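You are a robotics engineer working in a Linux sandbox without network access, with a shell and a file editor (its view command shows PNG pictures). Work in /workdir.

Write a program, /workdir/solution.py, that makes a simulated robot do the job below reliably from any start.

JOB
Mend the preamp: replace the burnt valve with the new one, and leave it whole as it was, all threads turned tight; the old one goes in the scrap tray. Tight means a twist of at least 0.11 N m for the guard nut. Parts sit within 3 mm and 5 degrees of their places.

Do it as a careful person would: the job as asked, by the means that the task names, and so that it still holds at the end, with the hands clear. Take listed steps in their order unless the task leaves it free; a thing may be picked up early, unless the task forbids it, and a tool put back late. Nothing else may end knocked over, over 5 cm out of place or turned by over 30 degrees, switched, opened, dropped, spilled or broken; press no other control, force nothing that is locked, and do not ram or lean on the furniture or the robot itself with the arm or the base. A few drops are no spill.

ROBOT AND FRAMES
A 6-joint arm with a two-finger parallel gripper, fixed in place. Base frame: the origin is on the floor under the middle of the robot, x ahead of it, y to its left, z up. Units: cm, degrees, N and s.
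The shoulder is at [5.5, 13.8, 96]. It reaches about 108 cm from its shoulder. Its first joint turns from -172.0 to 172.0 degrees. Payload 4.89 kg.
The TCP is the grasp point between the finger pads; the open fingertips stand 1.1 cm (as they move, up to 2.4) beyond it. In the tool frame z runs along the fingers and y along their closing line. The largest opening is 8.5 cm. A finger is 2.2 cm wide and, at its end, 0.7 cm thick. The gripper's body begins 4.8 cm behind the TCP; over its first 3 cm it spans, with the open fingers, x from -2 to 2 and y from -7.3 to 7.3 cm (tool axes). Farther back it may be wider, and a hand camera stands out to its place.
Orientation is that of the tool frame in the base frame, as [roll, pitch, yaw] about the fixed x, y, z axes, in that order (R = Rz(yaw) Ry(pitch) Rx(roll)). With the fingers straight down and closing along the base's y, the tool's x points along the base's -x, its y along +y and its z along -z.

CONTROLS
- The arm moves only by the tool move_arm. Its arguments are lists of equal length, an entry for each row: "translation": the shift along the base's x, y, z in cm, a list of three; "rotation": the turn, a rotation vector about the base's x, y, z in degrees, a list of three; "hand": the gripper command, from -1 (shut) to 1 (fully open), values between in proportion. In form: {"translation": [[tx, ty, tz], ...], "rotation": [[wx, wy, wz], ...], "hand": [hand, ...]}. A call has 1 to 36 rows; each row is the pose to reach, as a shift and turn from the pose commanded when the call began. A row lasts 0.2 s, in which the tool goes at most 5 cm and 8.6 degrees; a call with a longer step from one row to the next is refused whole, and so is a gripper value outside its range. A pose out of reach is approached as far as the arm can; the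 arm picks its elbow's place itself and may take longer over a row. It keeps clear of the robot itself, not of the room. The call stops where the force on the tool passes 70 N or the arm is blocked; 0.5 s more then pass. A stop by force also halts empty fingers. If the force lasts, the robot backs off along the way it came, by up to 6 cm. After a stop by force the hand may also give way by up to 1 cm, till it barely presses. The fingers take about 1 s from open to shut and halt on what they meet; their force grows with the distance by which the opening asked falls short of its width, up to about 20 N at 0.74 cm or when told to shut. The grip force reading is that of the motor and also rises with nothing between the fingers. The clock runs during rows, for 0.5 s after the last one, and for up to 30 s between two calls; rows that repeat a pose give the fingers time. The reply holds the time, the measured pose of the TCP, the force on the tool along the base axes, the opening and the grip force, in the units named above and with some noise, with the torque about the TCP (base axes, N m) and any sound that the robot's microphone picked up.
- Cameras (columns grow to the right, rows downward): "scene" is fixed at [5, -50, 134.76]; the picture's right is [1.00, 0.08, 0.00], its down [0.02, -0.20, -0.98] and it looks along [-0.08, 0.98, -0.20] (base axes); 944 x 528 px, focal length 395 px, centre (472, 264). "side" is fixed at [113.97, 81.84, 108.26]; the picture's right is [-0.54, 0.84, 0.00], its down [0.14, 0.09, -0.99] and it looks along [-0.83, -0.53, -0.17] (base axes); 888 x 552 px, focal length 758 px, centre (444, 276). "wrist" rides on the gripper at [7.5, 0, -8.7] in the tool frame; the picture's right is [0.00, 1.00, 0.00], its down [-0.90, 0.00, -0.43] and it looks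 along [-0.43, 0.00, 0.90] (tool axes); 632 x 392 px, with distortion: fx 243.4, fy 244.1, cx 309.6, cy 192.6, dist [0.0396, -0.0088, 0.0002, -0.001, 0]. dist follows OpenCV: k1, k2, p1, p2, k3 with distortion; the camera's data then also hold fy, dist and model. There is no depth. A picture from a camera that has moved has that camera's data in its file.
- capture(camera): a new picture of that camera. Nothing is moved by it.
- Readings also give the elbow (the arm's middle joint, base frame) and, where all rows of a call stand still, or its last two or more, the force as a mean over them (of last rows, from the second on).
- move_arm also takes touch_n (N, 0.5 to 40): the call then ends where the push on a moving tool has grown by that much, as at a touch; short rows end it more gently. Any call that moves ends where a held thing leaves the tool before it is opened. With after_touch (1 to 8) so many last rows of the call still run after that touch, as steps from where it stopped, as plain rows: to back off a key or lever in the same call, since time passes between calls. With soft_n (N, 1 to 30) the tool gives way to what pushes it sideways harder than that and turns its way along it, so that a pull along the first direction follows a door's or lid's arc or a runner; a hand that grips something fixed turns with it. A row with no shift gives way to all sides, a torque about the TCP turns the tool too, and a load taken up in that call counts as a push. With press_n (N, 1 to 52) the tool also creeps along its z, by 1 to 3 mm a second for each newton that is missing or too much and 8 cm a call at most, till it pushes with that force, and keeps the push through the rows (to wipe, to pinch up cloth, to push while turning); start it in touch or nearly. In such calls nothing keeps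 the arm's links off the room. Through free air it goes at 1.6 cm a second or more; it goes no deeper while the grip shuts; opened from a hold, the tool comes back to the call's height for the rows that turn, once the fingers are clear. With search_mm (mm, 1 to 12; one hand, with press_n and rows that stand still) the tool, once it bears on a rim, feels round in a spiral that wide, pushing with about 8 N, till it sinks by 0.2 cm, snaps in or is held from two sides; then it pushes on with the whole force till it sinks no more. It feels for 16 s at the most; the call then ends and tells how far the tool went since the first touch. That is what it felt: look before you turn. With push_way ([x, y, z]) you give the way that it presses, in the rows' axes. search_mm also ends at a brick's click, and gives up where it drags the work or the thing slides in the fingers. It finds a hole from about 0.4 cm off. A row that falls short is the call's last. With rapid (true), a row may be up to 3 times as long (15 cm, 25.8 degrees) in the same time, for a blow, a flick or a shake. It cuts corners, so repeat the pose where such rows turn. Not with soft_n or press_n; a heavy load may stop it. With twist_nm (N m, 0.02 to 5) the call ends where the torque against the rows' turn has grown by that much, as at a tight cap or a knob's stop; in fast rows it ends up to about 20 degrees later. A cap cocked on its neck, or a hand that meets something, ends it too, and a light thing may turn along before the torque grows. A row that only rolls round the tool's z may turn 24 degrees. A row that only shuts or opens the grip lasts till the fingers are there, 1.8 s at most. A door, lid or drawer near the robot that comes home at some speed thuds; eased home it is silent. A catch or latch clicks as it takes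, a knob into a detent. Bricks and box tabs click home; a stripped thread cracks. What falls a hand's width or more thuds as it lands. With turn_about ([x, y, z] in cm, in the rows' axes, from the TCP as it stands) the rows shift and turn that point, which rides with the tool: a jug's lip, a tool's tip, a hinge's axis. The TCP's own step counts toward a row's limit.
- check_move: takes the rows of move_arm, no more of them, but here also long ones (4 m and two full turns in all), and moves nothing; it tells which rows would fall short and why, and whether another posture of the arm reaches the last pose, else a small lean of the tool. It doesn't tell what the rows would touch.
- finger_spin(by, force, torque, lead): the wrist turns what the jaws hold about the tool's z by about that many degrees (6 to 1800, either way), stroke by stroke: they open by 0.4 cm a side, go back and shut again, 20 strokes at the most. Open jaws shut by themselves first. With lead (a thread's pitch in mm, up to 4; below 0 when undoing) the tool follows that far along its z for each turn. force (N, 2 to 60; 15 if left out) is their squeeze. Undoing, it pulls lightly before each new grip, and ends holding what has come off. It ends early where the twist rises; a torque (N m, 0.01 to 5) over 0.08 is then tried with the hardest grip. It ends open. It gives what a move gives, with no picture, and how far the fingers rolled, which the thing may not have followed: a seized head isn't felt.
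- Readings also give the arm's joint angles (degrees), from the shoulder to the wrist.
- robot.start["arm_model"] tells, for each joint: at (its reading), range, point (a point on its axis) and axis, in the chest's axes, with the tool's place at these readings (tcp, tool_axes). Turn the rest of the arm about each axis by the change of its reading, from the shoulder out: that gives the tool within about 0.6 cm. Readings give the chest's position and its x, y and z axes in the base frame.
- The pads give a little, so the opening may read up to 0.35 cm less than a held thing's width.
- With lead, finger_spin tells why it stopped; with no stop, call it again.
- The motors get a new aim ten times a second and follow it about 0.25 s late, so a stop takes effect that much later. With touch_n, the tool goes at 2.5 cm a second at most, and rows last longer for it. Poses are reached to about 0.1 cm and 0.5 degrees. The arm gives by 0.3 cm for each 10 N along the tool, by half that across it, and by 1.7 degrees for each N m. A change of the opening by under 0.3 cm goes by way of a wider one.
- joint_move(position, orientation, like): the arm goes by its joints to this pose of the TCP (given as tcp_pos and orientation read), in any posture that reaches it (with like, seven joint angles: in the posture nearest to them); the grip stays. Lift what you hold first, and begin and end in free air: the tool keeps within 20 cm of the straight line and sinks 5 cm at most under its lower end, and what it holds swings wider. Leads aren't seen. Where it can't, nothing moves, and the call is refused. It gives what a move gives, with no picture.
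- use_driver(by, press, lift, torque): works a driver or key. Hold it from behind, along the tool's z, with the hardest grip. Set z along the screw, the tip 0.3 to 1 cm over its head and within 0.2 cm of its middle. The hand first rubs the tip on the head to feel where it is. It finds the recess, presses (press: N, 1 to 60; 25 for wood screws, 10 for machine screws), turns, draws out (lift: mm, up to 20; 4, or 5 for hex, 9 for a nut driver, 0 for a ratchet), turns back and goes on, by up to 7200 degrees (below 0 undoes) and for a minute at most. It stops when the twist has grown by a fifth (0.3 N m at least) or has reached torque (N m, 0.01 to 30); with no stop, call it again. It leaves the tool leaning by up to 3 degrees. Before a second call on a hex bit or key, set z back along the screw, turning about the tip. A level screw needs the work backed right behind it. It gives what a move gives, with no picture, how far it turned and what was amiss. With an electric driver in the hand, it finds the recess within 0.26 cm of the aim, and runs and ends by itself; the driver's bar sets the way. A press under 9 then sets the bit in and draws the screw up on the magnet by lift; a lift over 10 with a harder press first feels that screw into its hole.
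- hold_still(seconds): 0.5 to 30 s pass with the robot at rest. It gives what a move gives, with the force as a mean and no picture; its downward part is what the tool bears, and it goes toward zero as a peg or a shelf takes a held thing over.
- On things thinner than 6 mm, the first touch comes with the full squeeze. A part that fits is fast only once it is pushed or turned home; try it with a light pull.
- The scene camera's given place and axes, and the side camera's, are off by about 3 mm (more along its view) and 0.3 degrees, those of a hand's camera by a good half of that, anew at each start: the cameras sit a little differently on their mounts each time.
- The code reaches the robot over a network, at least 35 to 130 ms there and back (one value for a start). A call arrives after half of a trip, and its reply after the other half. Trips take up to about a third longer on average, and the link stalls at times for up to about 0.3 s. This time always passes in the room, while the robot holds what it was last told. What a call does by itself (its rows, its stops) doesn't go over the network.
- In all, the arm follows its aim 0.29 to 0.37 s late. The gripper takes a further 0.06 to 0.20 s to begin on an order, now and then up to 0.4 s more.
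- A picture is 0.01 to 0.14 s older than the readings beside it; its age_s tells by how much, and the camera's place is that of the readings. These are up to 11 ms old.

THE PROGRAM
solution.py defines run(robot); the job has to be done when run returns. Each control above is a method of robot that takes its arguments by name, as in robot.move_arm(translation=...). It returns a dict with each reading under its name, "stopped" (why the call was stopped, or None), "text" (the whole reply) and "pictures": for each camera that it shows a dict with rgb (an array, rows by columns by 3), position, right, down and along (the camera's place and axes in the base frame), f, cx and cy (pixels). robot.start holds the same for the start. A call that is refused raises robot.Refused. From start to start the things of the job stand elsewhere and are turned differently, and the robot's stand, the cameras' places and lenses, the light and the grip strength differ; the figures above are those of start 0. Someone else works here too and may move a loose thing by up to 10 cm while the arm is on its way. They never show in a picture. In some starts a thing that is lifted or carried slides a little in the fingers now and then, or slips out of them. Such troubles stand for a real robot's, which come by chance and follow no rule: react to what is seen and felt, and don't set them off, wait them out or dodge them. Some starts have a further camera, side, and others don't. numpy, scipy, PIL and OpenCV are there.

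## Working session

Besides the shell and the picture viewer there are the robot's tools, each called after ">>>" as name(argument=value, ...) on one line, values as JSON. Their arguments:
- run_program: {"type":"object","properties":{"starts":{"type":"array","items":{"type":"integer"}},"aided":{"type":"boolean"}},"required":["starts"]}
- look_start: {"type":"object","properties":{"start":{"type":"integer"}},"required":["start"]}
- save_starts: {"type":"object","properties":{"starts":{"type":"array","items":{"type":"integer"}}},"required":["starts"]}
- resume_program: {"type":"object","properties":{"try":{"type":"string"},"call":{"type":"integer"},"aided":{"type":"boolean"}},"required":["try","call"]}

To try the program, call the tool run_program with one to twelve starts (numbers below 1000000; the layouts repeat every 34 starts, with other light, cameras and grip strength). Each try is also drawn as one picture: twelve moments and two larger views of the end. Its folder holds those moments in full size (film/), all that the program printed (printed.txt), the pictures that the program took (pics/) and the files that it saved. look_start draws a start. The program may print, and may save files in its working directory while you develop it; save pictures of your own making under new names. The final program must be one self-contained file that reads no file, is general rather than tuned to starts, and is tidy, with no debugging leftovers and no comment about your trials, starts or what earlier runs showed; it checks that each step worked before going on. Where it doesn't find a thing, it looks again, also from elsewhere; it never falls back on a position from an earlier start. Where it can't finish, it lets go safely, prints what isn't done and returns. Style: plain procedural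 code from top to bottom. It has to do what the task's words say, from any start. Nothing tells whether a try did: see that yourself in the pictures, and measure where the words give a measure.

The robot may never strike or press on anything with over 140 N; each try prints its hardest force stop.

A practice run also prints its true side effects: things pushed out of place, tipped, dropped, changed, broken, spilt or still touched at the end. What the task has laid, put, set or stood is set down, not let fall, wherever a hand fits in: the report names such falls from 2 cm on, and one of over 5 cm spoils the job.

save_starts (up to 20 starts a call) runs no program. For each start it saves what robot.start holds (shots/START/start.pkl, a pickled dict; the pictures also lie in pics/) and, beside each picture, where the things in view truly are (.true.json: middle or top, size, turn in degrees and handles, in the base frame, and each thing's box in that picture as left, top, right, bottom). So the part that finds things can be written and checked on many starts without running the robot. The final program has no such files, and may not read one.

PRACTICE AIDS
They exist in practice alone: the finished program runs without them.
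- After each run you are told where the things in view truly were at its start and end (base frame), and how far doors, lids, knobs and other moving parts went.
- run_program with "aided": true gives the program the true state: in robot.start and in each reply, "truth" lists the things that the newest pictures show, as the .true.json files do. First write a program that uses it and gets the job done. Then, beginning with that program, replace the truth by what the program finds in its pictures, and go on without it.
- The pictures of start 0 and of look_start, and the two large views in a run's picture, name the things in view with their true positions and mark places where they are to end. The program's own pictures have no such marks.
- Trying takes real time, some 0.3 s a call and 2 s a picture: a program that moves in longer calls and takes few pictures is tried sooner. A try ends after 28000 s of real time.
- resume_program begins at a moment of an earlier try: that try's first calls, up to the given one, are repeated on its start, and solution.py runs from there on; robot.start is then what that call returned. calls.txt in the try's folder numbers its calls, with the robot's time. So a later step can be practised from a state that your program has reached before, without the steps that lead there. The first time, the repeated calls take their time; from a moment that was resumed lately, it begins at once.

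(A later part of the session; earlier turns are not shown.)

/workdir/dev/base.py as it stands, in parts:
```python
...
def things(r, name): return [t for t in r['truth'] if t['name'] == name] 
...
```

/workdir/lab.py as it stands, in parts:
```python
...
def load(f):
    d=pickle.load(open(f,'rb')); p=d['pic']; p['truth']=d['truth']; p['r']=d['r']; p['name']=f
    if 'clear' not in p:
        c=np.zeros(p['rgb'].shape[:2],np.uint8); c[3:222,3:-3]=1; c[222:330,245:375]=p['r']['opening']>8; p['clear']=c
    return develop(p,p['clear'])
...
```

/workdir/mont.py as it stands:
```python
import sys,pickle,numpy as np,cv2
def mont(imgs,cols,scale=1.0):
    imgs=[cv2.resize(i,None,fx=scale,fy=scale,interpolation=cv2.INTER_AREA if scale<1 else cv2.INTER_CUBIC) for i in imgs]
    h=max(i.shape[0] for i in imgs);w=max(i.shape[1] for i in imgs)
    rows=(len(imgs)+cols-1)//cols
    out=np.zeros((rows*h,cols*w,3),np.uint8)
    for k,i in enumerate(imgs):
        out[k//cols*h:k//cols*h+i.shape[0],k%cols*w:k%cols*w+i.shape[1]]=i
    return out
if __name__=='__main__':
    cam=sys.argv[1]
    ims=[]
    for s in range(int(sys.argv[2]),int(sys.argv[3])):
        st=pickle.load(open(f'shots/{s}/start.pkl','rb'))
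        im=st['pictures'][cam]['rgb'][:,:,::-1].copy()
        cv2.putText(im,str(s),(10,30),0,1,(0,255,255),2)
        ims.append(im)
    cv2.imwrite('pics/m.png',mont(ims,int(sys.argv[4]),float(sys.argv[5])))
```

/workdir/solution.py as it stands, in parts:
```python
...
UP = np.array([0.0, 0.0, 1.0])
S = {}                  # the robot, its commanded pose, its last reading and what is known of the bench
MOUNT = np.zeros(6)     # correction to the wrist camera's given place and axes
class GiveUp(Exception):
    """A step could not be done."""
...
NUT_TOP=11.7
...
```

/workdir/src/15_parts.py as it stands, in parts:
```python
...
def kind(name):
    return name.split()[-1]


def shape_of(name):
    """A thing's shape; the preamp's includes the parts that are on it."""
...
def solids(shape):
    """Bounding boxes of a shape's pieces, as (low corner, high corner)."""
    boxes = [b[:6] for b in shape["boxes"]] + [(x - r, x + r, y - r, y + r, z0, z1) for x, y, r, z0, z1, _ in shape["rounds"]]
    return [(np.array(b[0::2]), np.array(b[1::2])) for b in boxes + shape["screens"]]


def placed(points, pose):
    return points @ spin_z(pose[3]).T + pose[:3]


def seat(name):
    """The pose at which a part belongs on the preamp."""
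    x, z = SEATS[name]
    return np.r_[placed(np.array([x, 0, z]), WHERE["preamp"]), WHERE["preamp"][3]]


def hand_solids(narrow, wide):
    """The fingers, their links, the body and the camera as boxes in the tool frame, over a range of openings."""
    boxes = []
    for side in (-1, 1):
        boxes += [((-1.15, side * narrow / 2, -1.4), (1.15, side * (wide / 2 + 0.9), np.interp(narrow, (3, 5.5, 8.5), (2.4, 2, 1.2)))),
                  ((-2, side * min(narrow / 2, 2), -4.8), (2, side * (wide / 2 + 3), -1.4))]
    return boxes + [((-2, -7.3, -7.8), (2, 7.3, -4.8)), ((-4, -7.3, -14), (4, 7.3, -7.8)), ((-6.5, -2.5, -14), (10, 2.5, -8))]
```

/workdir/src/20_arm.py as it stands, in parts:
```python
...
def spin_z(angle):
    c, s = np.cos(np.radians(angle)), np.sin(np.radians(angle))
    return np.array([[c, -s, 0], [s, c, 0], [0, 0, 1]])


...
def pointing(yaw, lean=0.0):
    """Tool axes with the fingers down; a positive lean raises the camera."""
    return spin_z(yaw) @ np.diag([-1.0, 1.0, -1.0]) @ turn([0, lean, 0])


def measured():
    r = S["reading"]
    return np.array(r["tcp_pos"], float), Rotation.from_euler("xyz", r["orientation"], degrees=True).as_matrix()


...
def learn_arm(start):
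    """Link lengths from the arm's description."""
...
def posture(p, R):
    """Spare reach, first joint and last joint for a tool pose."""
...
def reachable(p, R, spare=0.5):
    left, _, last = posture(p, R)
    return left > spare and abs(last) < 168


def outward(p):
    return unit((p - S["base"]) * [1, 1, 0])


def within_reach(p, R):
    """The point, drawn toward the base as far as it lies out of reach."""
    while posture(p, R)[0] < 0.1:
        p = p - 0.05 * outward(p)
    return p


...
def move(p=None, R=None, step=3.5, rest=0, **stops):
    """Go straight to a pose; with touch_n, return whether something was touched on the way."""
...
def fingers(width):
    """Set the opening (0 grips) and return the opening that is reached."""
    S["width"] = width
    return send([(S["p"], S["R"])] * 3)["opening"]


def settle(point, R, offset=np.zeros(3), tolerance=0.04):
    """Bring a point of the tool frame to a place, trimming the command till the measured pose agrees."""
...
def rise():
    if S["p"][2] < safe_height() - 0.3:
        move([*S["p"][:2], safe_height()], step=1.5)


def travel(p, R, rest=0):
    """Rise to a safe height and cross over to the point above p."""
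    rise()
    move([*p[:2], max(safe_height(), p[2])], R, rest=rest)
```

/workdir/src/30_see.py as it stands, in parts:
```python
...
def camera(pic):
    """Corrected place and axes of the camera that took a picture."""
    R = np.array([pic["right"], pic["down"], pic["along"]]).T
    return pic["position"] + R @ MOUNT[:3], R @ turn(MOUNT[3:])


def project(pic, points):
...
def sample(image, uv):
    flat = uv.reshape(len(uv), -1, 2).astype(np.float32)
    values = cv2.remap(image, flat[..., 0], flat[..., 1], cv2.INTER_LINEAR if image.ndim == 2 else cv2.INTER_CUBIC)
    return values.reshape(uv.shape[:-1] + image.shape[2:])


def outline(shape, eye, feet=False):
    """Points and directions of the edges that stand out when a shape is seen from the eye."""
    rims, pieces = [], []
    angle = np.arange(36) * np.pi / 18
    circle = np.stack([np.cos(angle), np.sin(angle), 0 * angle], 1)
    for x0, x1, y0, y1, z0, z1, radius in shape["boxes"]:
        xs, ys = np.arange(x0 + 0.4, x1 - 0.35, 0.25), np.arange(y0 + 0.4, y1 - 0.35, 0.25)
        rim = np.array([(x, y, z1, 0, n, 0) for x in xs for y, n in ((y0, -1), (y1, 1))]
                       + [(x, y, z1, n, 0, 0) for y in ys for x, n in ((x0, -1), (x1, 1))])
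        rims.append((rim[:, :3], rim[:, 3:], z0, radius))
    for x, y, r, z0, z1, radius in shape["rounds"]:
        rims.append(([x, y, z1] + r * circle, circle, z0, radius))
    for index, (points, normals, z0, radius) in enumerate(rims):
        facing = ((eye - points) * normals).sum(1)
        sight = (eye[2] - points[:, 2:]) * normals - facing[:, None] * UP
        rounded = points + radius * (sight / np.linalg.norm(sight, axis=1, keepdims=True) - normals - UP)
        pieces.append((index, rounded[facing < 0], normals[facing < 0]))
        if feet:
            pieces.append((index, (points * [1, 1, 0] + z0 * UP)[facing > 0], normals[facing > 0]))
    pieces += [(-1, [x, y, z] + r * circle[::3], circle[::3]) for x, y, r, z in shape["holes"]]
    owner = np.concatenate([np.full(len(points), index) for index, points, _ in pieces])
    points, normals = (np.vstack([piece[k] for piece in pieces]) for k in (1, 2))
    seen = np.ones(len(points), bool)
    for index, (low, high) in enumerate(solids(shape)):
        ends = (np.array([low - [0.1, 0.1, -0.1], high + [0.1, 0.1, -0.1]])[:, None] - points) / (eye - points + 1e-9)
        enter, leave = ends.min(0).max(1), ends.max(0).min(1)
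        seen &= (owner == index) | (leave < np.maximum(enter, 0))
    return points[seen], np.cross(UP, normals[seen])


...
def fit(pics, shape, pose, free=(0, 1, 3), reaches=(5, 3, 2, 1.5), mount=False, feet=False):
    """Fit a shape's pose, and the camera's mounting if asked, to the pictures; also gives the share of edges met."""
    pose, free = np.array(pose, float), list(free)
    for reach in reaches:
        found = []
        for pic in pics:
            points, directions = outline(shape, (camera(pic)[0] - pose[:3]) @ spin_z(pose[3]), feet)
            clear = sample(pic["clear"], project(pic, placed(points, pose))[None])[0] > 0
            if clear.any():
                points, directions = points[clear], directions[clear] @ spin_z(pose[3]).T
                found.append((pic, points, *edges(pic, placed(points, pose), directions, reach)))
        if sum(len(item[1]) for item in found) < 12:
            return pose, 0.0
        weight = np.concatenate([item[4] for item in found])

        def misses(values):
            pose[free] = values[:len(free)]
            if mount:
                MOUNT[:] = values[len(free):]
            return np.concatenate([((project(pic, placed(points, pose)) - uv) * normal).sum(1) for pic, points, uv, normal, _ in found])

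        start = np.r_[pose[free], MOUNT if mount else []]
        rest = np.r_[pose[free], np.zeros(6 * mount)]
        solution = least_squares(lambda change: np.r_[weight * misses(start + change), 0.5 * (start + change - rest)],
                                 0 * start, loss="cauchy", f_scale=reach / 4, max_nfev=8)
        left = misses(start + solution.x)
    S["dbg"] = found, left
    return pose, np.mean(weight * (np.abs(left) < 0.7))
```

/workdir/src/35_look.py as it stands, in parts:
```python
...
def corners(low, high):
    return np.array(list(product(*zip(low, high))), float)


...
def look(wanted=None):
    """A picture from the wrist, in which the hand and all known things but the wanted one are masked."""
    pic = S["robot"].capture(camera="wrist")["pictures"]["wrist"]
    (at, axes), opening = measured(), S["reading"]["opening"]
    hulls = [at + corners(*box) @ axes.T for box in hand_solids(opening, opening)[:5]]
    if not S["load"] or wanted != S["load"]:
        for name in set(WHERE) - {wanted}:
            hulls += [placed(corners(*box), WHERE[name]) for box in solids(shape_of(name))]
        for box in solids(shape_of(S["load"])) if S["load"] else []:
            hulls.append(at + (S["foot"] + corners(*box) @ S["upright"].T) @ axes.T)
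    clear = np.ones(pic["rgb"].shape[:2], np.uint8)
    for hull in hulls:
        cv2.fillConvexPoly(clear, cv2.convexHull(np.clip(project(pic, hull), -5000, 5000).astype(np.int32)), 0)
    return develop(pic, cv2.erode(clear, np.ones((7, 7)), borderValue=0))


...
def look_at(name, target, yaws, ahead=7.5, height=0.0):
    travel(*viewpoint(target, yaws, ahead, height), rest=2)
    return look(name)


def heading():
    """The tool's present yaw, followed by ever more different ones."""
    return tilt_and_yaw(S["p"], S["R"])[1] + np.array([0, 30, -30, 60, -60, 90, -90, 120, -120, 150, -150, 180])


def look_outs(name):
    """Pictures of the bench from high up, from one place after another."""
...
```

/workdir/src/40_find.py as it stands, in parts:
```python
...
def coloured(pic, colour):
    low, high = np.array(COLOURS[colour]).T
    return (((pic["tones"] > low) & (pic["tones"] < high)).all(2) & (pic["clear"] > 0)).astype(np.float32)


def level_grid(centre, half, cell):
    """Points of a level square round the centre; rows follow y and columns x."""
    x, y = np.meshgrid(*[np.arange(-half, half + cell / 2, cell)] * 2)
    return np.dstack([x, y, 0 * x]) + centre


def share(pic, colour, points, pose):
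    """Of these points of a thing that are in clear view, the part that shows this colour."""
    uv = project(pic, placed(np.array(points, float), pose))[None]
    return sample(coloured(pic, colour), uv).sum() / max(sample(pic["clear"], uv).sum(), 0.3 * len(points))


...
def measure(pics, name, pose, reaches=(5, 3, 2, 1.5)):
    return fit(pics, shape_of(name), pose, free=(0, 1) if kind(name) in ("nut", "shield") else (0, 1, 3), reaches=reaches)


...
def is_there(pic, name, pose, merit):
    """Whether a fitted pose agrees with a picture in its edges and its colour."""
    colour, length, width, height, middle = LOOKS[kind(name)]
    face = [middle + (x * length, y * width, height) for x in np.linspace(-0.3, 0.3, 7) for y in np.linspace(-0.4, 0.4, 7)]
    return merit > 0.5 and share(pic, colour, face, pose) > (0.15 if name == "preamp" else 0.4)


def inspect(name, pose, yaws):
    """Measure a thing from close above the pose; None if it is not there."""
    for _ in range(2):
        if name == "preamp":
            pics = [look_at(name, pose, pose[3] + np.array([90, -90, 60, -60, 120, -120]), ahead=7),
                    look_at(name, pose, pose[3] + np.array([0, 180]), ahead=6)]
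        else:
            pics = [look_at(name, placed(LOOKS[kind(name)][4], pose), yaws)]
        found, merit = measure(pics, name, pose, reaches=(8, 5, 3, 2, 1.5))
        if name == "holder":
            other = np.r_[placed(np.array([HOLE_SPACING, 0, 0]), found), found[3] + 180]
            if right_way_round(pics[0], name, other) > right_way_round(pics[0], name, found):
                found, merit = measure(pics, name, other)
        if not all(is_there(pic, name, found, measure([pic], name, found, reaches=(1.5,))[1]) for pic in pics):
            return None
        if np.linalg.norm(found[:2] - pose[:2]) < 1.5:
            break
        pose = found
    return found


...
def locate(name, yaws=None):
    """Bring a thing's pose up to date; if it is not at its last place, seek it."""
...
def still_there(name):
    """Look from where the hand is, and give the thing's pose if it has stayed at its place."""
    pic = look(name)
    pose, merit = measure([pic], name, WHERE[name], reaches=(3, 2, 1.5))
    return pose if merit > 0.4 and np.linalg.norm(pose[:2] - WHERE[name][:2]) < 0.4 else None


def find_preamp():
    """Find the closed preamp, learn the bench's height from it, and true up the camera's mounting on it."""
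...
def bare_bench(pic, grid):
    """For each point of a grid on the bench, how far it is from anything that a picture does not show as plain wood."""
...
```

```bash
cd /workdir && cat >> src/20_arm.py <<'EOF'

def descend(p, step=0.6, touch_n=4):
    """Go down to p, plumb as far as reach allows; whether something was touched on the way."""
    top = np.r_[p[:2], S["p"][2]]
    while top[2] > p[2] and posture(top, S["R"])[0] < 0.1:
        top[2] -= 0.25
    if top[2] < S["p"][2] and move(top, step=step, touch_n=touch_n):
        return True
    return move(p, step=step, touch_n=touch_n)

EOF
cat > src/50_hold.py <<'EOF'

# ---------------------------------------------------------------- handling parts

def grip_pose(name, foot, yaw, lean=0.0):
    """The tool pose that has the middle of the pads on a part's axis."""
    R = pointing(yaw, lean)
    return foot[:3] + (PARTS[kind(name)]["grip"] - 1.4) * UP - 1.4 * R[:, 2], R


def clearance(points, foot):
    """Least distance from points to the known things, save those that the part at this foot stands on or is."""
    least = np.inf
    for name, pose in WHERE.items():
        local, own = ((q - pose[:3]) @ spin_z(pose[3]) for q in (points, foot[:3]))
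        for low, high in solids(shape_of(name)):
            if (own[:2] < low[:2]).any() or (own[:2] > high[:2]).any():
                least = min(least, np.linalg.norm(local - np.clip(local, low, high), axis=1).min())
    return least


def choose_grip(name, stations, leans=(0,)):
    """One lean, and a yaw for each (foot, yaws in order of liking), that are within reach and keep the hand clear."""
    part = PARTS[kind(name)]
    hand = np.vstack([list(product(*[np.linspace(a, b, int(abs(b - a)) + 2) for a, b in zip(*box)]))
                      for box in hand_solids(part["width"], part["width"] + 2)])

    def cost(foot, yaw, lean):
        p, R = grip_pose(name, foot, yaw, lean)
        if not reachable(p + 1.2 * UP, R, 0.15):
            return np.inf
        top = np.r_[p[:2], S["bench"] + NUT_TOP + 1.2 + part["grip"]]
        room = min(clearance(within_reach(q, R) + hand @ R.T, foot) for q in (p, (p + top) / 2))
        return np.inf if room < 0.2 else 0.6 * np.linalg.norm(within_reach(top, R) - top) + 3 * max(0, 1.5 - room)

    best = np.inf, None, None
    for lean in leans:
        if 0.04 * abs(lean) < best[0]:
            picks = [min((cost(foot, yaw, lean) + 0.01 * rank, yaw) for rank, yaw in enumerate(yaws)) for foot, yaws in stations]
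            total = 0.04 * abs(lean) + sum(pick[0] for pick in picks)
            if total < best[0]:
                best = total, lean, [pick[1] for pick in picks]
    if best[1] is None:
        raise GiveUp(f"there is no way to get at the {name} or its place")
    return best[1:]


def any_yaw(first):
    return first + np.array(sorted(range(-165, 181, 15), key=abs))


def straddle(name, foot, yaw, lean=0.0):
    """Bring the open fingers down on both sides of a part; whether the way was free."""
    p, R = grip_pose(name, foot, yaw, lean)
    travel(p, R)
    fingers(PARTS[kind(name)]["width"] + 2)
    if descend(p + 0.3 * UP):
        rise()
        return False
    settle(p, R)
    return True


def take_up(name, foot, lean=0.0):
    """Shut the fingers on a part, and if it is held, note where it sits in them."""
    width = PARTS[kind(name)]["width"]
    if abs(fingers(0) - width) > 0.4:
        fingers(width + 2)
        rise()
        return False
    at, axes = measured()
    S.update(load=name, lean=lean, foot=(foot[:3] - at) @ axes * [1, 0, 1], upright=pointing(0, lean).T)
    WHERE.pop(name, None)
    FITTED.discard(name)
    return True


def load_foot():
    at, axes = measured()
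    return at + axes @ S["foot"]


def lift_out(distance, limit):
    """Draw the load straight up; if it is stuck, leave it."""
    if move(S["p"] + distance * UP, step=0.3, touch_n=limit):
        raise GiveUp(f"the {S['load']} is stuck")
    rise()


def release():
    width, S["load"] = PARTS[kind(S["load"])]["width"], None
    fingers(width + 1.6)
    rise()


def set_down(foot, yaw):
    """Stand the load at a place and let go, provided that it meets its ground at the right height."""
    R = pointing(yaw, S["lean"])
    p = foot[:3] - R @ S["foot"]
    travel(p, R)
    touched = descend(p + 0.8 * UP) or move(p - 0.5 * UP, step=0.15, touch_n=2)
    if not touched or not -0.3 < load_foot()[2] - foot[2] < 0.9:
        rise()
        return False
    release()
    return True


def free_place(name, refused=()):
    """A place for a part on bare bench, near the preamp and well away from all things."""
    radius = {thing: np.hypot(*LOOKS[thing][1:3]) / 2 for thing in LOOKS}
    own = radius.get(kind(name), 1.5)
    grid = level_grid(WHERE["preamp"][:3], 50, 0.5)
    for pic in look_outs(None):
        room = bare_bench(pic, grid)
        cost = np.linalg.norm(grid - WHERE["preamp"][:3], axis=2) + 3 * np.maximum(0, own + 7 - room)
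        good = (room > own + 3) & (np.abs(np.linalg.norm((grid - S["base"])[..., :2], axis=2) - 64) < 15)
        for other, pose in WHERE.items():
            good &= np.linalg.norm((grid - placed(LOOKS[kind(other)][4], pose))[..., :2], axis=2) > radius[kind(other)] + own + 7
        for place in refused:
            good &= np.linalg.norm(grid - place, axis=2) > own + 5
        if good.any():
            return grid[good][cost[good].argmin()]
    raise GiveUp(f"there is no bare place for the {name}")


def park(place):
    """Stand the load on the bench, and see that it stays there."""
    name, refused = S["load"], []
    yaws = heading()[0] + np.array([0, 180]) if name == "guard" else any_yaw(heading()[0])
    for _ in range(3):
        _, (yaw,) = choose_grip(name, [(place, yaws)], [S["lean"]])
        if set_down(place, yaw):
            WHERE[name] = np.r_[place, yaw]
            return
        refused.append(place)
        place = free_place(name, refused)
    raise GiveUp(f"the {name} could not be set down")


def feel_in(yaw):
    """Lower the load onto its seat, tapping round the likeliest places till it goes on; whether it went home."""
    name, part = S["load"], PARTS[kind(S["load"])]
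    R, place = pointing(yaw, S["lean"]), seat(name)[:3]
    lead = S["foot"] + S["upright"] @ (part["lead"] * UP)
    p = place - R @ S["foot"]
    shifts = level_grid(np.zeros(3), 0.4, 0.02)
    spread = np.linalg.norm(shifts, axis=2)
    belief = np.exp(-0.5 * (spread / 0.06) ** 2) + 0.06 * np.exp(-0.5 * (spread / 0.15) ** 2)
    height = part["missed"] + 0.5
    if descend(p + height * UP, step=0.4, touch_n=3):
        height = load_foot()[2] - place[2]
        move(S["p"] + 0.3 * UP)
    else:
        height = part["missed"]
    for _ in range(20):
        aim = shifts.reshape(-1, 3)[cv2.GaussianBlur(belief, (0, 0), 2.5).argmax()]
        settle(place + aim + (part["lead"] + height + 0.2) * UP, R, lead)
        move(S["p"] - (height - part["on"] + 0.5) * UP, step=0.1, touch_n=2.5)
        at, axes = measured()
        shift = at + axes @ lead - place - part["lead"] * UP
        height = shift[2]
        if height < part["missed"] - min(0.3, (part["missed"] - part["on"]) / 2):
            touched = move(S["p"] - (height - part["on"] + 0.6) * UP, step=0.1, touch_n=part["push"])
            return touched and abs(load_foot()[2] - place[2] - part["on"]) < 0.25
        belief *= 1 - 0.8 * np.exp(-(np.linalg.norm((shifts - shift)[..., :2], axis=2) / 0.07) ** 4)
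        move(S["p"] + 0.25 * UP)
    return False


def spin(by, force, **limit):
    """Turn the nut between the fingers, following its thread."""
    reading = note(S["robot"].finger_spin(by=by, force=force, lead=float(np.copysign(0.8, by)), **limit))
    S["width"] = PARTS["nut"]["width"] + 0.9
    return reading

EOF
cat > src/60_job.py <<'EOF'

# ---------------------------------------------------------------- the job

LEANS = (0, 8, -8, 16, -16, 24, -24, 30, -30, 35, -35)


def yaws_on_preamp(name):
    """Nuts are held with the wrist in mid-range; for other parts the fingers close across the line of the studs."""
    if kind(name) == "nut":
        return [posture(seat(name)[:3], pointing(0))[1]]
    return WHERE["preamp"][3] + np.array([0, 180])


def survey():
    find_preamp()
    locate("holder")
    locate("tray")


def unscrew(name):
    place = free_place(name)
    for force in (15, 25, 40):
        locate("preamp")
        _, (yaw,) = choose_grip(name, [(seat(name), yaws_on_preamp(name))])
        if not straddle(name, seat(name), yaw):
            continue
        for _ in range(4):
            if spin(-1800, force)["stopped"]:
                break
        if "come off" in (S["reading"]["stopped"] or "") and take_up(name, measured()[0] - PARTS["nut"]["grip"] * UP):
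            lift_out(1.2, 8)
            park(place)
            locate(name)
            return
        fingers(3.7)
        rise()
    raise GiveUp(f"the {name} did not come off")


def take_off(name):
    place = free_place(name)
    for _ in range(3):
        locate("preamp")
        _, (yaw,) = choose_grip(name, [(seat(name), yaws_on_preamp(name))])
        if straddle(name, seat(name), yaw) and take_up(name, seat(name)):
            lift_out(2, 15)
            park(place)
            locate(name)
            return
    raise GiveUp(f"the {name} could not be gripped")


def place_in_tray():
    """The middle of the tray's floor, or a place on the near side of it where the tray is far off."""
    middle = WHERE["tray"][:3] + TRAY_FLOOR * UP
    return middle - np.clip((np.linalg.norm((middle - S["base"])[:2]) - 90) / 4, 0, 1.8) * outward(middle)


def scrap(name):
    for _ in range(3):
        locate("tray")
        locate("preamp")
        yaws = yaws_on_preamp(name)
        lean, (yaw, _) = choose_grip(name, [(seat(name), yaws), (place_in_tray(), any_yaw(yaws[0]))], LEANS)
        if straddle(name, seat(name), yaw, lean) and take_up(name, seat(name), lean):
            break
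    else:
        raise GiveUp(f"the {name} could not be gripped")
    lift_out(1.5, 30)
    for _ in range(3):
        locate("tray")
        _, (yaw,) = choose_grip(name, [(place_in_tray(), any_yaw(heading()[0]))], [lean])
        if set_down(place_in_tray(), yaw):
            return
    raise GiveUp(f"the {name} could not be stood in the tray")


def fetch(name):
    """Take a part from the bench, or the new valve from its holder; the place that it leaves."""
    thing = "holder" if name == "new valve" else name
    for _ in range(4):
        pose = locate(thing, None if thing == "holder" else WHERE[name][3] + np.array([0, 180]))
        foot = pose[:3] + (HOLDER_FLOOR * UP if thing == "holder" else 0)
        yaws = pose[3] + np.array([0, 180]) if name == "guard" else any_yaw(yaws_on_preamp(name)[0] if thing == "holder" else pose[3])
        lean, (yaw, _) = choose_grip(name, [(foot, yaws), (seat(name), yaws_on_preamp(name))], LEANS if thing == "holder" else [0])
        travel(foot, pointing(yaw), rest=2)
        if still_there(thing) is not None and straddle(name, foot, yaw, lean) and take_up(name, foot, lean):
            lift_out(1.2, 15)
            return foot
    raise GiveUp(f"the {name} could not be gripped")


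def put_on(name):
    """Bring a part to its seat; the fingers keep hold of it."""
    for _ in range(3):
        place = fetch(name)
        for _ in range(2):
            locate("preamp")
            _, (yaw,) = choose_grip(name, [(seat(name), yaws_on_preamp(name))], [S["lean"]])
            travel(seat(name)[:3] - pointing(yaw, S["lean"]) @ S["foot"], pointing(yaw, S["lean"]))
            if feel_in(yaw):
                FITTED.add(name)
                return
            lift_out(1.2, 30)
            break
        if name == "new valve":
            locate("holder")
            foot = WHERE["holder"][:3] + HOLDER_FLOOR * UP
            _, (yaw,) = choose_grip(name, [(foot, any_yaw(heading()[0]))], [S["lean"]])
            if not set_down(foot, yaw):
                break
        else:
            park(place)
    raise GiveUp(f"the {name} did not go on")


def seen_on_seat(name):
    move(rest=2)
    pose, merit = measure([look("preamp")], name, seat(name), reaches=(4, 2, 1.5))
    return merit > 0.3 and np.linalg.norm(pose[:2] - seat(name)[:2]) < 0.4


def refit(name):
    put_on(name)
    release()
    if kind(name) != "valve" and not seen_on_seat(name):
        raise GiveUp(f"the {name} is not on its seat")


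def screw_on(name):
    put_on(name)
    S["load"], rolled = None, 0
    lowest = grip_pose(name, seat(name), 0)[0][2]
    move(S["p"] + 0.05 * UP)
    for torque in (0.15, 0.15, 0.15, 0.135, 0.125):
        reading = spin(900, 15, torque=torque)
        rolled += abs(reading["fingers rolled"])
        if reading["stopped"]:
            break
        if S["p"][2] < lowest + 0.15:
            move([*S["p"][:2], lowest + 0.15])
    fingers(3.7)
    rise()
    if "torque" not in (reading["stopped"] or "") or rolled < 1500 or not seen_on_seat(name):
        raise GiveUp(f"the {name} did not turn down tight")


def let_go():
    """Put down whatever is held and take the hand clear."""
    try:
        if S["load"]:
            rise()
            park(free_place(S["load"]))
    except (GiveUp, Dropped, S["robot"].Refused):
        pass
    S["load"] = None
    try:
        fingers(max(S["width"], S["reading"]["opening"] + 1))
        move([*S["p"][:2], max(S["p"][2], S["base"][2] + 8)], step=1.5)
    except (GiveUp, S["robot"].Refused):
        pass


def run(robot):
    S.update(robot=robot, width=8.5, load=None, wood=np.array([0.26, 0.58, 5.0]))
    WHERE.clear()
    FITTED.update({"inner nut", "outer nut", "guard", "shield", "burnt valve"})
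    note(robot.start)
    learn_arm(robot.start)
    steps = [("unscrew", unscrew, "outer nut"), ("unscrew", unscrew, "inner nut"), ("take off", take_off, "guard"),
             ("take off", take_off, "shield"), ("scrap", scrap, "burnt valve"), ("fit", refit, "new valve"),
             ("refit", refit, "shield"), ("refit", refit, "guard"), ("tighten", screw_on, "inner nut"), ("tighten", screw_on, "outer nut")]
    try:
        survey()
        while steps:
            _, step, name = steps[0]
            step(name)
            steps.pop(0)
        print("Done: the new valve is in, the preamp is closed and tight, and the burnt valve is in the scrap tray.")
    except (GiveUp, Dropped, robot.Refused) as reason:
        print(f"Stopped: {reason}. Not done: " + "; ".join(f"{verb} the {name}" for verb, _, name in steps) + ".")
    let_go()
EOF
cat > dev/log.py <<'EOF'


# ---- dev logging
import pickle, sys, time
np.set_printoptions(precision=2, suppress=True, linewidth=200)
_LOG = open('log.txt', 'w'); _T = {}; _K = {}
def L(*a):
    print(f"{S['reading']['t']:7.1f}", *a, file=_LOG, flush=True)
def _f(v):
    if isinstance(v, dict): return 'pic'
    if isinstance(v, (list, tuple)): return '[' + ' '.join(_f(x) for x in v[:6]) + ']'
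    if isinstance(v, np.ndarray): return 'R' if v.ndim > 1 else str(v[:6])
    return f'{v:.2f}' if isinstance(v, float) else str(v)
def _wrap(name, args=True):
    fn = globals()[name]
    def w(*a, **k):
        S['depth'] = S.get('depth', 0) + 1
        try: r = fn(*a, **k)
        finally: S['depth'] -= 1
        L('  ' * S['depth'] + name, *(map(_f, a[:1] if not args else a)), '->', _f(r)); return r
    globals()[name] = w
for _n in 'locate still_there straddle take_up set_down free_place feel_in seen_on_seat unscrew take_off scrap refit screw_on find_preamp is_there'.split(): _wrap(_n)
for _n in 'inspect choose_grip'.split(): _wrap(_n, False)
_look = look
def look(wanted=None):
    rb = S['robot']; cap = rb.capture; got = {}
    class P:
        def capture(self, **k):
            got.update(cap(**k)); return got
    S['robot'] = P()
    try: pic = _look(wanted)
    finally: S['robot'] = rb
    S['npic'] = S.get('npic', 0) + 1; tag = f"{S['npic']:03d}_{str(wanted).split()[-1]}"; truth = got.get('truth')
    pickle.dump(dict(pic={k: v for k, v in pic.items() if k not in ('light', 'tones')}, truth=truth, mount=MOUNT.copy(), where=dict(WHERE), fitted=set(FITTED), bench=S.get('bench'), wood=S['wood'],
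                     r={k: v for k, v in S['reading'].items() if k not in ('pictures', 'truth')}), open(tag + '.pkl', 'wb'))
    ex = ''
    at, axes = measured()
    for t in truth or []:
        c = np.array(t.get('centre', t.get('top', [0, 0, 0]))); n = t['name']
        if S['load'] and kind(S['load']) == n.split()[-1] and np.linalg.norm(c - at) < 4.5:
            ex += f" inhand {(c - at) @ axes} foot {S['foot']} tilt {t.get('tilt')}"
        elif n in ('valve preamp', 'valve holder', 'scrap tray', 'scrap'):
            if n in _K and np.linalg.norm(c - _K[n]) > .25: ex += f' MOVED {n} {_K[n]} {c}'
            _K[n] = c
    L('      pic', tag, ex)
    return pic
_note = note
def note(r):
    _note(r); st = (r['stopped'] or '')[:90] if 'stopped' in r else ''
    if 'as much as was asked' in (r.get('stopped') or ''): st = 'TOUCH'
    if st or r.get('heard') or 'fingers rolled' in r:
        L('      *', st, r.get('heard', ''), r['tcp_pos'], r['orientation'], 'F', r['force'], 'w', r['opening'], r.get('fingers rolled', ''),
          ('foot ' + str(load_foot() - seat(S['load'])[:3])) if S.get('load') and np.linalg.norm(load_foot() - seat(S['load'])[:3]) < 7 else '')
    return r
_run = run
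def run(robot):
    t0 = time.time()
    try: _run(robot)
    finally:
        L('END', MOUNT, S.get('bench')); print('t', S['reading']['t'], 'real', round(time.time() - t0))
EOF
cat > mk.sh <<'EOF'
cd /workdir; cat src/*.py dev/log.py "$@" > solution.py; python3 -m pyflakes solution.py 2>/dev/null; python3 -m py_compile solution.py
EOF
chmod +x mk.sh; ./mk.sh; sed -i 's/"(0,0,0)"//' lab.py
```

```text
(no output)
```

>>> run_program(starts=[1], aided=true)

```text
start 1: the program ran to its end; ended at 169 s after 91 calls; force stops 0; side effects: none; picture: runs/023_start1/film.png
truly, at the start (base frame, cm): valve preamp middle [70.9, 53.5, 81.6], turned -63.0 degrees; valve shield middle [72.9, 50.6, 82.8], turned -63.0 degrees; valve guard middle [72.9, 50.6, 83.2], turned -63.0 degrees; new valve middle [76.8, 33.9, 79.2], turned -48.0 degrees; guard nut middle [71.3, 53.8, 87.1], turned -63.0 degrees; guard nut middle [74.5, 47.4, 87.1], turned -63.0 degrees; scrap top [51.5, 51.1, 76.4], turned -52.0 degrees
truly, at the end (base frame, cm): valve preamp middle [70.9, 53.5, 81.6], turned -63.0 degrees; valve shield middle [72.9, 50.6, 82.8], turned -63.0 degrees; valve guard middle [72.9, 50.6, 83.2], turned -63.0 degrees; new valve middle [76.8, 33.9, 79.2], turned -48.0 degrees; guard nut middle [71.3, 53.8, 87.1], turned -63.0 degrees; guard nut middle [74.5, 47.4, 87.1], turned -63.0 degrees; scrap top [51.5, 51.1, 76.4], turned -52.0 degrees
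truly, parts that move: tool drawer slides from 0 (shut) to 320 (open) mm: 0 at the start, 0 to 0 on the way, 0 at the end; heat knob turns from 0 (shut) to 270 (open) degrees: 0 at the start, 0 to 0 on the way, 0 at the end
Stopped: the preamp was not found. Not done: unscrew the outer nut; unscrew the inner nut; take off the guard; take off the shield; scrap the burnt valve; fit the new valve; refit the shield; refit the guard; tighten the inner nut; tighten the outer nut.
t 169.1 real 184
```

```bash
cd /workdir && cat runs/023_start1/log.txt | head -40; cat > v3.py <<'EOF'
import sys,pickle,cv2,numpy as np,os
from mont import mont
cols=int(sys.argv[1]);sc=float(sys.argv[2]);ims=[];G=float(os.environ.get('G',.7))
for f in sys.argv[3:]:
    p=pickle.load(open(f,'rb'))['pic']; im=(255*(p['rgb'][:,:,::-1]/255.)**G).astype(np.uint8)
    cv2.drawContours(im,cv2.findContours(p['clear'],cv2.RETR_LIST,cv2.CHAIN_APPROX_NONE)[0],-1,(0,255,0),1)
    im=cv2.resize(im,None,fx=sc,fy=sc,interpolation=cv2.INTER_AREA)
    cv2.putText(im,f.replace('runs/','').replace('.pkl','').replace('start',''),(5,16),0,.5,(0,255,255),1); ims.append(im)
cv2.imwrite('pics/v.png',mont(ims,cols))
EOF
python3 v3.py 3 .7 runs/023_start1/00*.pkl
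```

```text
    4.1       pic 001_preamp 
    7.3       pic 002_preamp 
   12.4       pic 003_preamp 
   14.2       pic 004_preamp 
   16.6       pic 005_preamp 
   19.2       pic 006_preamp 
   21.7       pic 007_preamp 
   24.1       pic 008_preamp 
   25.9       pic 009_preamp 
   35.1       * TOUCH  [72.89, 50.52, 88.89] [180.0, 0.0, 116.5] F [-0.4, -0.4, -0.2] w 0.0  
   39.9 find_preamp -> None
   45.5       pic 010_holder 
   50.4       pic 011_holder 
   50.4     is_there pic holder [76.89 33.82 75.99 41.99] 0.97590363 -> True
   50.4   inspect holder -> [76.89 33.82 75.99 41.99]
   50.4 locate holder -> [76.89 33.82 75.99 41.99]
   56.2       pic 012_tray 
   60.8       pic 013_tray 
   60.8     is_there pic tray [ 51.39  51.15  75.99 127.83] 0.82531714 -> True
   60.8   inspect tray -> [ 51.39  51.15  75.99 127.83]
   60.8 locate tray -> [ 51.39  51.15  75.99 127.83]
   66.7       pic 014_None 
   66.7   free_place outer nut -> [65.42 37.06 75.99]
   69.3       pic 015_preamp 
   72.1       pic 016_preamp 
   72.1       is_there pic preamp [ 72.91  50.55  75.99 -63.3 ] 0.7729219 -> False
   72.1     inspect preamp -> None
   74.3       pic 017_preamp 
   83.4       pic 018_preamp 
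   86.4       pic 019_preamp 
   86.4       is_there pic preamp [ 67.33  61.66  75.99 116.74] 0.26480213 -> False
   86.4     inspect preamp -> None
   89.5       pic 020_preamp 
   92.5       pic 021_preamp 
   92.5       is_there pic preamp [ 70.66  55.07  75.99 116.73] 0.41909856 -> False
   92.5     inspect preamp -> None
  101.0       pic 022_preamp 
  106.1       pic 023_preamp 
  109.1       pic 024_preamp 
  109.1       is_there pic preamp [ 72.91  50.56  75.99 296.71] 0.9054485 -> False
```

View /workdir/pics/v.png

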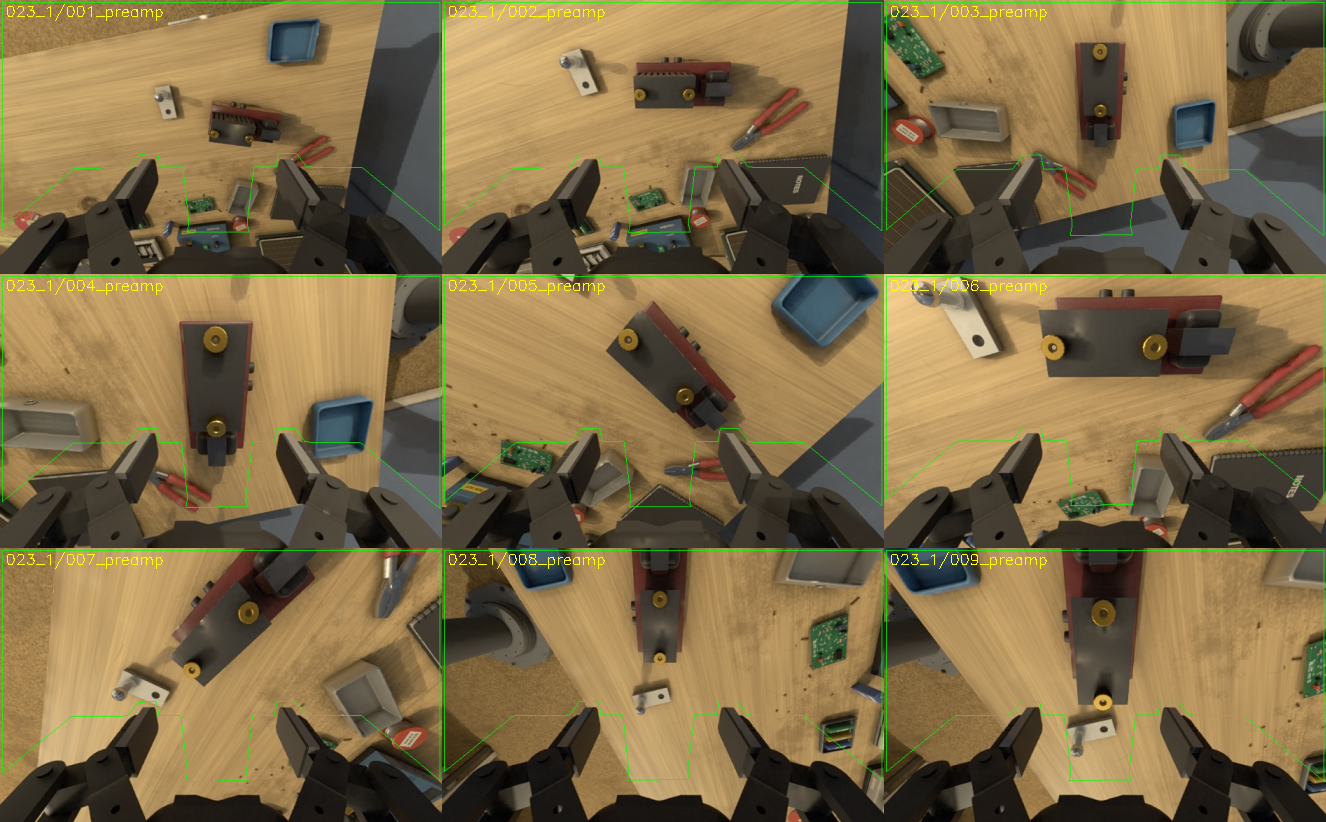

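```bash
cd /workdir && python3 - <<'EOF'
def sub(f,a,b):
    s=open(f).read(); assert s.count(a)==1,(f,a,s.count(a)); open(f,'w').write(s.replace(a,b))
sub('src/30_see.py','''    seen = np.ones(len(points), bool)
    for index, (low, high) in enumerate(solids(shape)):
        ends = (np.array([low - [0.1, 0.1, -0.1], high + [0.1, 0.1, -0.1]])[:, None] - points) / (eye - points + 1e-9)
        enter, leave = ends.min(0).max(1), ends.max(0).min(1)
        seen &= (owner == index) | (leave < np.maximum(enter, 0))
    return points[seen]''','''    seen = in_sight(shape, eye, points, owner)
    return points[seen]''')
sub('src/30_see.py','''def outline(''','''def eye_of(pic, pose):
    """The camera's place in a thing's own frame."""
    return (camera(pic)[0] - pose[:3]) @ spin_z(pose[3])


def in_sight(shape, eye, points, owner):
    """Which points are hidden by no piece of the shape, other than the one that they lie on."""
    seen = np.ones(len(points), bool)
    for index, (low, high) in enumerate(solids(shape)):
        ends = (np.array([low - [0.1, 0.1, -0.1], high + [0.1, 0.1, -0.1]])[:, None] - points) / (eye - points + 1e-9)
        enter, leave = ends.min(0).max(1), ends.max(0).min(1)
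        seen &= (owner == index) | (leave < np.maximum(enter, 0))
    return seen


def outline(''')
sub('src/30_see.py','outline(shape, (camera(pic)[0] - pose[:3]) @ spin_z(pose[3]), feet)','outline(shape, eye_of(pic, pose), feet)')
sub('src/40_find.py','''    face = [middle + (x * length, y * width, height) for x in np.linspace(-0.3, 0.3, 7) for y in np.linspace(-0.4, 0.4, 7)]
    return merit > 0.5 and share(pic, colour, face, pose) > (0.15 if name == "preamp" else 0.4)''','''    face = middle + level_grid(UP, 0.44, 0.04).reshape(-1, 3) * [length, width, height]
    face = face[in_sight(shape_of(name), eye_of(pic, pose), face, 0)]
    return merit > 0.5 and share(pic, colour, face, pose) > 0.35''')
sub('src/40_find.py','''    uv = project(pic, placed(np.array(points, float), pose))[None]
    return sample(coloured(pic, colour), uv).sum() / max(sample(pic["clear"], uv).sum(), 0.3 * len(points))''','''    uv = project(pic, placed(np.array(points, float), pose))[None]
    return sample(coloured(pic, colour), uv).sum() / max(sample(pic["clear"], uv).sum(), 3) if len(points) else 0.0''')
sub('src/15_parts.py','''    boxes = []
    for side in (-1, 1):
        boxes += [((-1.15, side * narrow / 2, -1.4), (1.15, side * (wide / 2 + 0.9), np.interp(narrow, (3, 5.5, 8.5), (2.4, 2, 1.2)))),
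                  ((-2, side * min(narrow / 2, 2), -4.8), (2, side * (wide / 2 + 3), -1.4))]''','''    boxes, tip = [], np.interp(narrow, (3, 5.5, 8.5), (2.4, 2, 1.2))
    for side in (-1, 1):
        boxes += [((-1.15, side * narrow / 2, tip - 3.8), (1.15, side * (wide / 2 + 0.9), tip)),
                  ((-2, side * min(narrow / 2, 2.5), -4.8), (2, side * (wide / 2 + 3), tip - 3.8))]''')
EOF
cat > ed.py <<'EOF'
def sub(f,a,b):
    f='/workdir/'+f; s=open(f).read(); assert s.count(a)==1,(f,a,s.count(a)); open(f,'w').write(s.replace(a,b))
EOF
cat >> dev/log.py <<'EOF'
_share = share
def share(pic, colour, points, pose):
    v = _share(pic, colour, points, pose)
    if sys._getframe(1).f_code.co_name == 'is_there': L('        share', colour, round(float(v), 2), len(points))
    return v
EOF
./mk.sh
```

```text
(no output)
```

>>> run_program(starts=[1,2], aided=true)

```text
start 1: the program ran to its end; ended at 177 s after 96 calls; force stops 0; side effects: none; picture: runs/024_start1/film.png
truly, at the start (base frame, cm): valve preamp middle [70.9, 53.5, 81.6], turned -63.0 degrees; valve shield middle [72.9, 50.6, 82.8], turned -63.0 degrees; valve guard middle [72.9, 50.6, 83.2], turned -63.0 degrees; new valve middle [76.8, 33.9, 79.2], turned -48.0 degrees; guard nut middle [71.3, 53.8, 87.1], turned -63.0 degrees; guard nut middle [74.5, 47.4, 87.1], turned -63.0 degrees; scrap top [51.5, 51.1, 76.4], turned -52.0 degrees
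truly, at the end (base frame, cm): valve preamp middle [70.9, 53.5, 81.6], turned -63.0 degrees; valve shield middle [72.9, 50.6, 82.8], turned -63.0 degrees; valve guard middle [72.9, 50.6, 83.2], turned -63.0 degrees; new valve middle [76.8, 33.9, 79.2], turned -48.0 degrees; guard nut middle [71.3, 53.8, 87.1], turned -63.0 degrees; guard nut middle [74.5, 47.4, 87.1], turned -63.0 degrees; scrap top [51.5, 51.1, 76.4], turned -52.0 degrees
truly, parts that move: tool drawer slides from 0 (shut) to 320 (open) mm: 0 at the start, 0 to 0 on the way, 0 at the end; heat knob turns from 0 (shut) to 270 (open) degrees: 0 at the start, 0 to 0 on the way, 0 at the end
Stopped: the preamp was not found. Not done: unscrew the outer nut; unscrew the inner nut; take off the guard; take off the shield; scrap the burnt valve; fit the new valve; refit the shield; refit the guard; tighten the inner nut; tighten the outer nut.
t 177.2 real 202

start 2: the program ran to its end; ended at 152 s after 85 calls; force stops 0; side effects: none; picture: runs/024_start2/film.png
truly, at the start (base frame, cm): valve preamp middle [58.5, 46.4, 81.6], turned -31.0 degrees; valve shield middle [61.7, 44.9, 82.8], turned -31.0 degrees; valve guard middle [61.7, 44.9, 83.2], turned -31.0 degrees; new valve middle [68.7, 36.1, 79.2], turned -31.0 degrees; guard nut middle [58.6, 46.8, 87.1], turned -31.0 degrees; guard nut middle [64.8, 43.1, 87.1], turned -31.0 degrees; scrap top [61.5, 62.9, 76.4], turned -29.0 degrees
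truly, at the end (base frame, cm): valve preamp middle [58.5, 46.4, 81.6], turned -31.0 degrees; valve shield middle [61.7, 44.9, 82.8], turned -31.0 degrees; valve guard middle [61.7, 44.9, 83.2], turned -31.0 degrees; new valve middle [68.7, 36.1, 79.2], turned -31.0 degrees; guard nut middle [58.6, 46.8, 87.1], turned -31.0 degrees; guard nut middle [64.8, 43.1, 87.1], turned -31.0 degrees; scrap top [61.5, 62.9, 76.4], turned -29.0 degrees
truly, parts that move: tool drawer slides from 0 (shut) to 320 (open) mm: 0 at the start, 0 to 0 on the way, 0 at the end; heat knob turns from 0 (shut) to 270 (open) degrees: 0 at the start, 0 to 0 on the way, 0 at the end
Stopped: the preamp was not found. Not done: unscrew the outer nut; unscrew the inner nut; take off the guard; take off the shield; scrap the burnt valve; fit the new valve; refit the shield; refit the guard; tighten the inner nut; tighten the outer nut.
t 151.7 real 174
```

```bash
cd /workdir && sed -n 10,40p runs/024_start1/log.txt; sed -n 10,36p runs/024_start2/log.txt; python3 v3.py 3 .7 runs/024_start[12]/01[456]*.pkl
```

```text
   34.2       * TOUCH  [72.88, 50.54, 88.87] [179.8, 0.0, 116.4] F [-0.1, 0.0, 0.7] w 0.0  
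   38.5 find_preamp -> None
   44.1       pic 010_holder 
   48.7       pic 011_holder 
   48.7         share pale 0.9 379
   48.7     is_there pic holder [76.87 33.8  75.97 42.38] 0.9518072 -> True
   48.7   inspect holder -> [76.87 33.8  75.97 42.38]
   48.7 locate holder -> [76.87 33.8  75.97 42.38]
   54.5       pic 012_tray 
   58.9       pic 013_tray 
   58.9         share blue 0.9 529
   58.9     is_there pic tray [ 51.35  51.14  75.97 128.34] 0.8552472 -> True
   58.9   inspect tray -> [ 51.35  51.14  75.97 128.34]
   58.9 locate tray -> [ 51.35  51.14  75.97 128.34]
   64.7       pic 014_None 
   64.7   free_place outer nut -> [65.43 37.04 75.97]
   67.3       pic 015_preamp 
   70.3       pic 016_preamp 
   70.3         share red 1.0 23
   70.3       is_there pic preamp [ 72.9   50.55  75.97 -62.92] 0.81926876 -> True
   70.3         share red 0.0 6
   70.3       is_there pic preamp [ 72.9   50.55  75.97 -62.92] 0.88515955 -> False
   70.3     inspect preamp -> None
   72.5       pic 017_preamp 
   76.0       pic 018_preamp 
   79.0       pic 019_preamp 
   79.0         share red 1.0 7
   79.0       is_there pic preamp [ 72.92  50.53  75.97 297.09] 0.8829167 -> True
   79.0         share red 0.0 6
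   79.0       is_there pic preamp [ 72.92  50.53  75.97 297.09] 0.8551851 -> False
   79.0     inspect preamp -> None
   35.9       * TOUCH  [61.76, 44.94, 88.87] [-179.9, 0.1, 149.4] F [1.3, 0.6, -0.9] w 0.0  
   40.6 find_preamp -> None
   45.3       pic 010_holder 
   49.0       pic 011_holder 
   49.0         share pale 0.89 379
   49.0     is_there pic holder [68.7  36.16 75.97 58.66] 1.0 -> True
   49.0   inspect holder -> [68.7  36.16 75.97 58.66]
   49.0 locate holder -> [68.7  36.16 75.97 58.66]
   54.0       pic 012_tray 
   57.5       pic 013_tray 
   57.5         share blue 0.87 529
   57.5     is_there pic tray [ 61.47  62.87  75.97 151.51] 0.7057823 -> True
   57.5   inspect tray -> [ 61.47  62.87  75.97 151.51]
   57.5 locate tray -> [ 61.47  62.87  75.97 151.51]
   62.5       pic 014_None 
   62.5   free_place outer nut -> [77.72 28.   75.97]
   65.0       pic 015_preamp 
   68.7       pic 016_preamp 
   68.7         share red 1.0 3
   68.7       is_there pic preamp [ 61.71  45.    75.97 -30.58] 0.6930391 -> True
   68.7         share red 0.0 6
   68.7       is_there pic preamp [ 61.71  45.    75.97 -30.58] 0.67800456 -> False
   68.7     inspect preamp -> None
   71.0       pic 017_preamp 
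   75.5       pic 018_preamp 
   84.8       pic 019_preamp 
   84.8       is_there pic preamp [ 56.81  47.92  75.97 149.37] 0.4504887 -> False
```

View /workdir/pics/v.png

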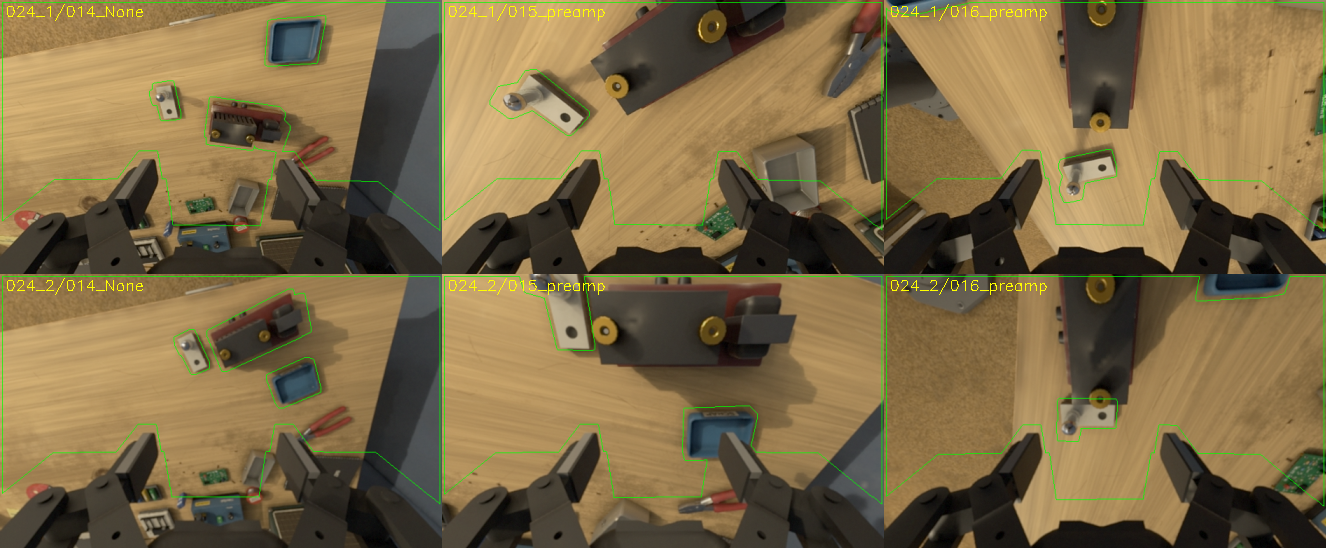

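```bash
cd /workdir && python3 - <<'EOF'
from ed import sub
sub('src/40_find.py','''    """Of these points of a thing that are in clear view, the part that shows this colour."""''','''    """Of these points of a thing that are in clear view, the part that shows this colour; a half if none is in view."""''')
sub('src/40_find.py','''    return sample(coloured(pic, colour), uv).sum() / max(sample(pic["clear"], uv).sum(), 3) if len(points) else 0.0''','''    return (sample(coloured(pic, colour), uv).sum() + 1) / (sample(pic["clear"], uv).sum() + 2) if len(points) else 0.5''')
sub('src/40_find.py','''np.array([90, -90, 60, -60, 120, -120]), ahead=7),
                    look_at(name, pose, pose[3] + np.array([0, 180]), ahead=6)]''','''np.array([90, -90, 60, -60, 120, -120]), 6.5, 18),
                    look_at(name, pose, pose[3] + np.array([0, 180]), 5.5, 18)]''')
sub('src/35_look.py','''        for name in set(WHERE) - {wanted}:''','''        for name in set(WHERE) - {wanted} if wanted != "preamp" else []:''')
sub('src/35_look.py','''    if not S["load"] or wanted != S["load"]:
        for name in set(WHERE) - {wanted} if wanted != "preamp" else []:
            hulls += [placed(corners(*box), WHERE[name]) for box in solids(shape_of(name))]
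        for box in solids(shape_of(S["load"])) if S["load"] else []:
            hulls.append(at + (S["foot"] + corners(*box) @ S["upright"].T) @ axes.T)
''','''    if S["load"]:
        hulls += [at + (S["foot"] + corners(*box) @ S["upright"].T) @ axes.T for box in solids(shape_of(S["load"]))]
    if wanted != "preamp":
        hulls += [placed(corners(*box), WHERE[name]) for name in set(WHERE) - {wanted} for box in solids(shape_of(name))]
''')
sub('src/35_look.py','''in which the hand and all known things but the wanted one are masked."""''','''with a mask over the hand, its load and the things that may hide the wanted one."""''')
EOF
./mk.sh
```

```text
(no output)
```

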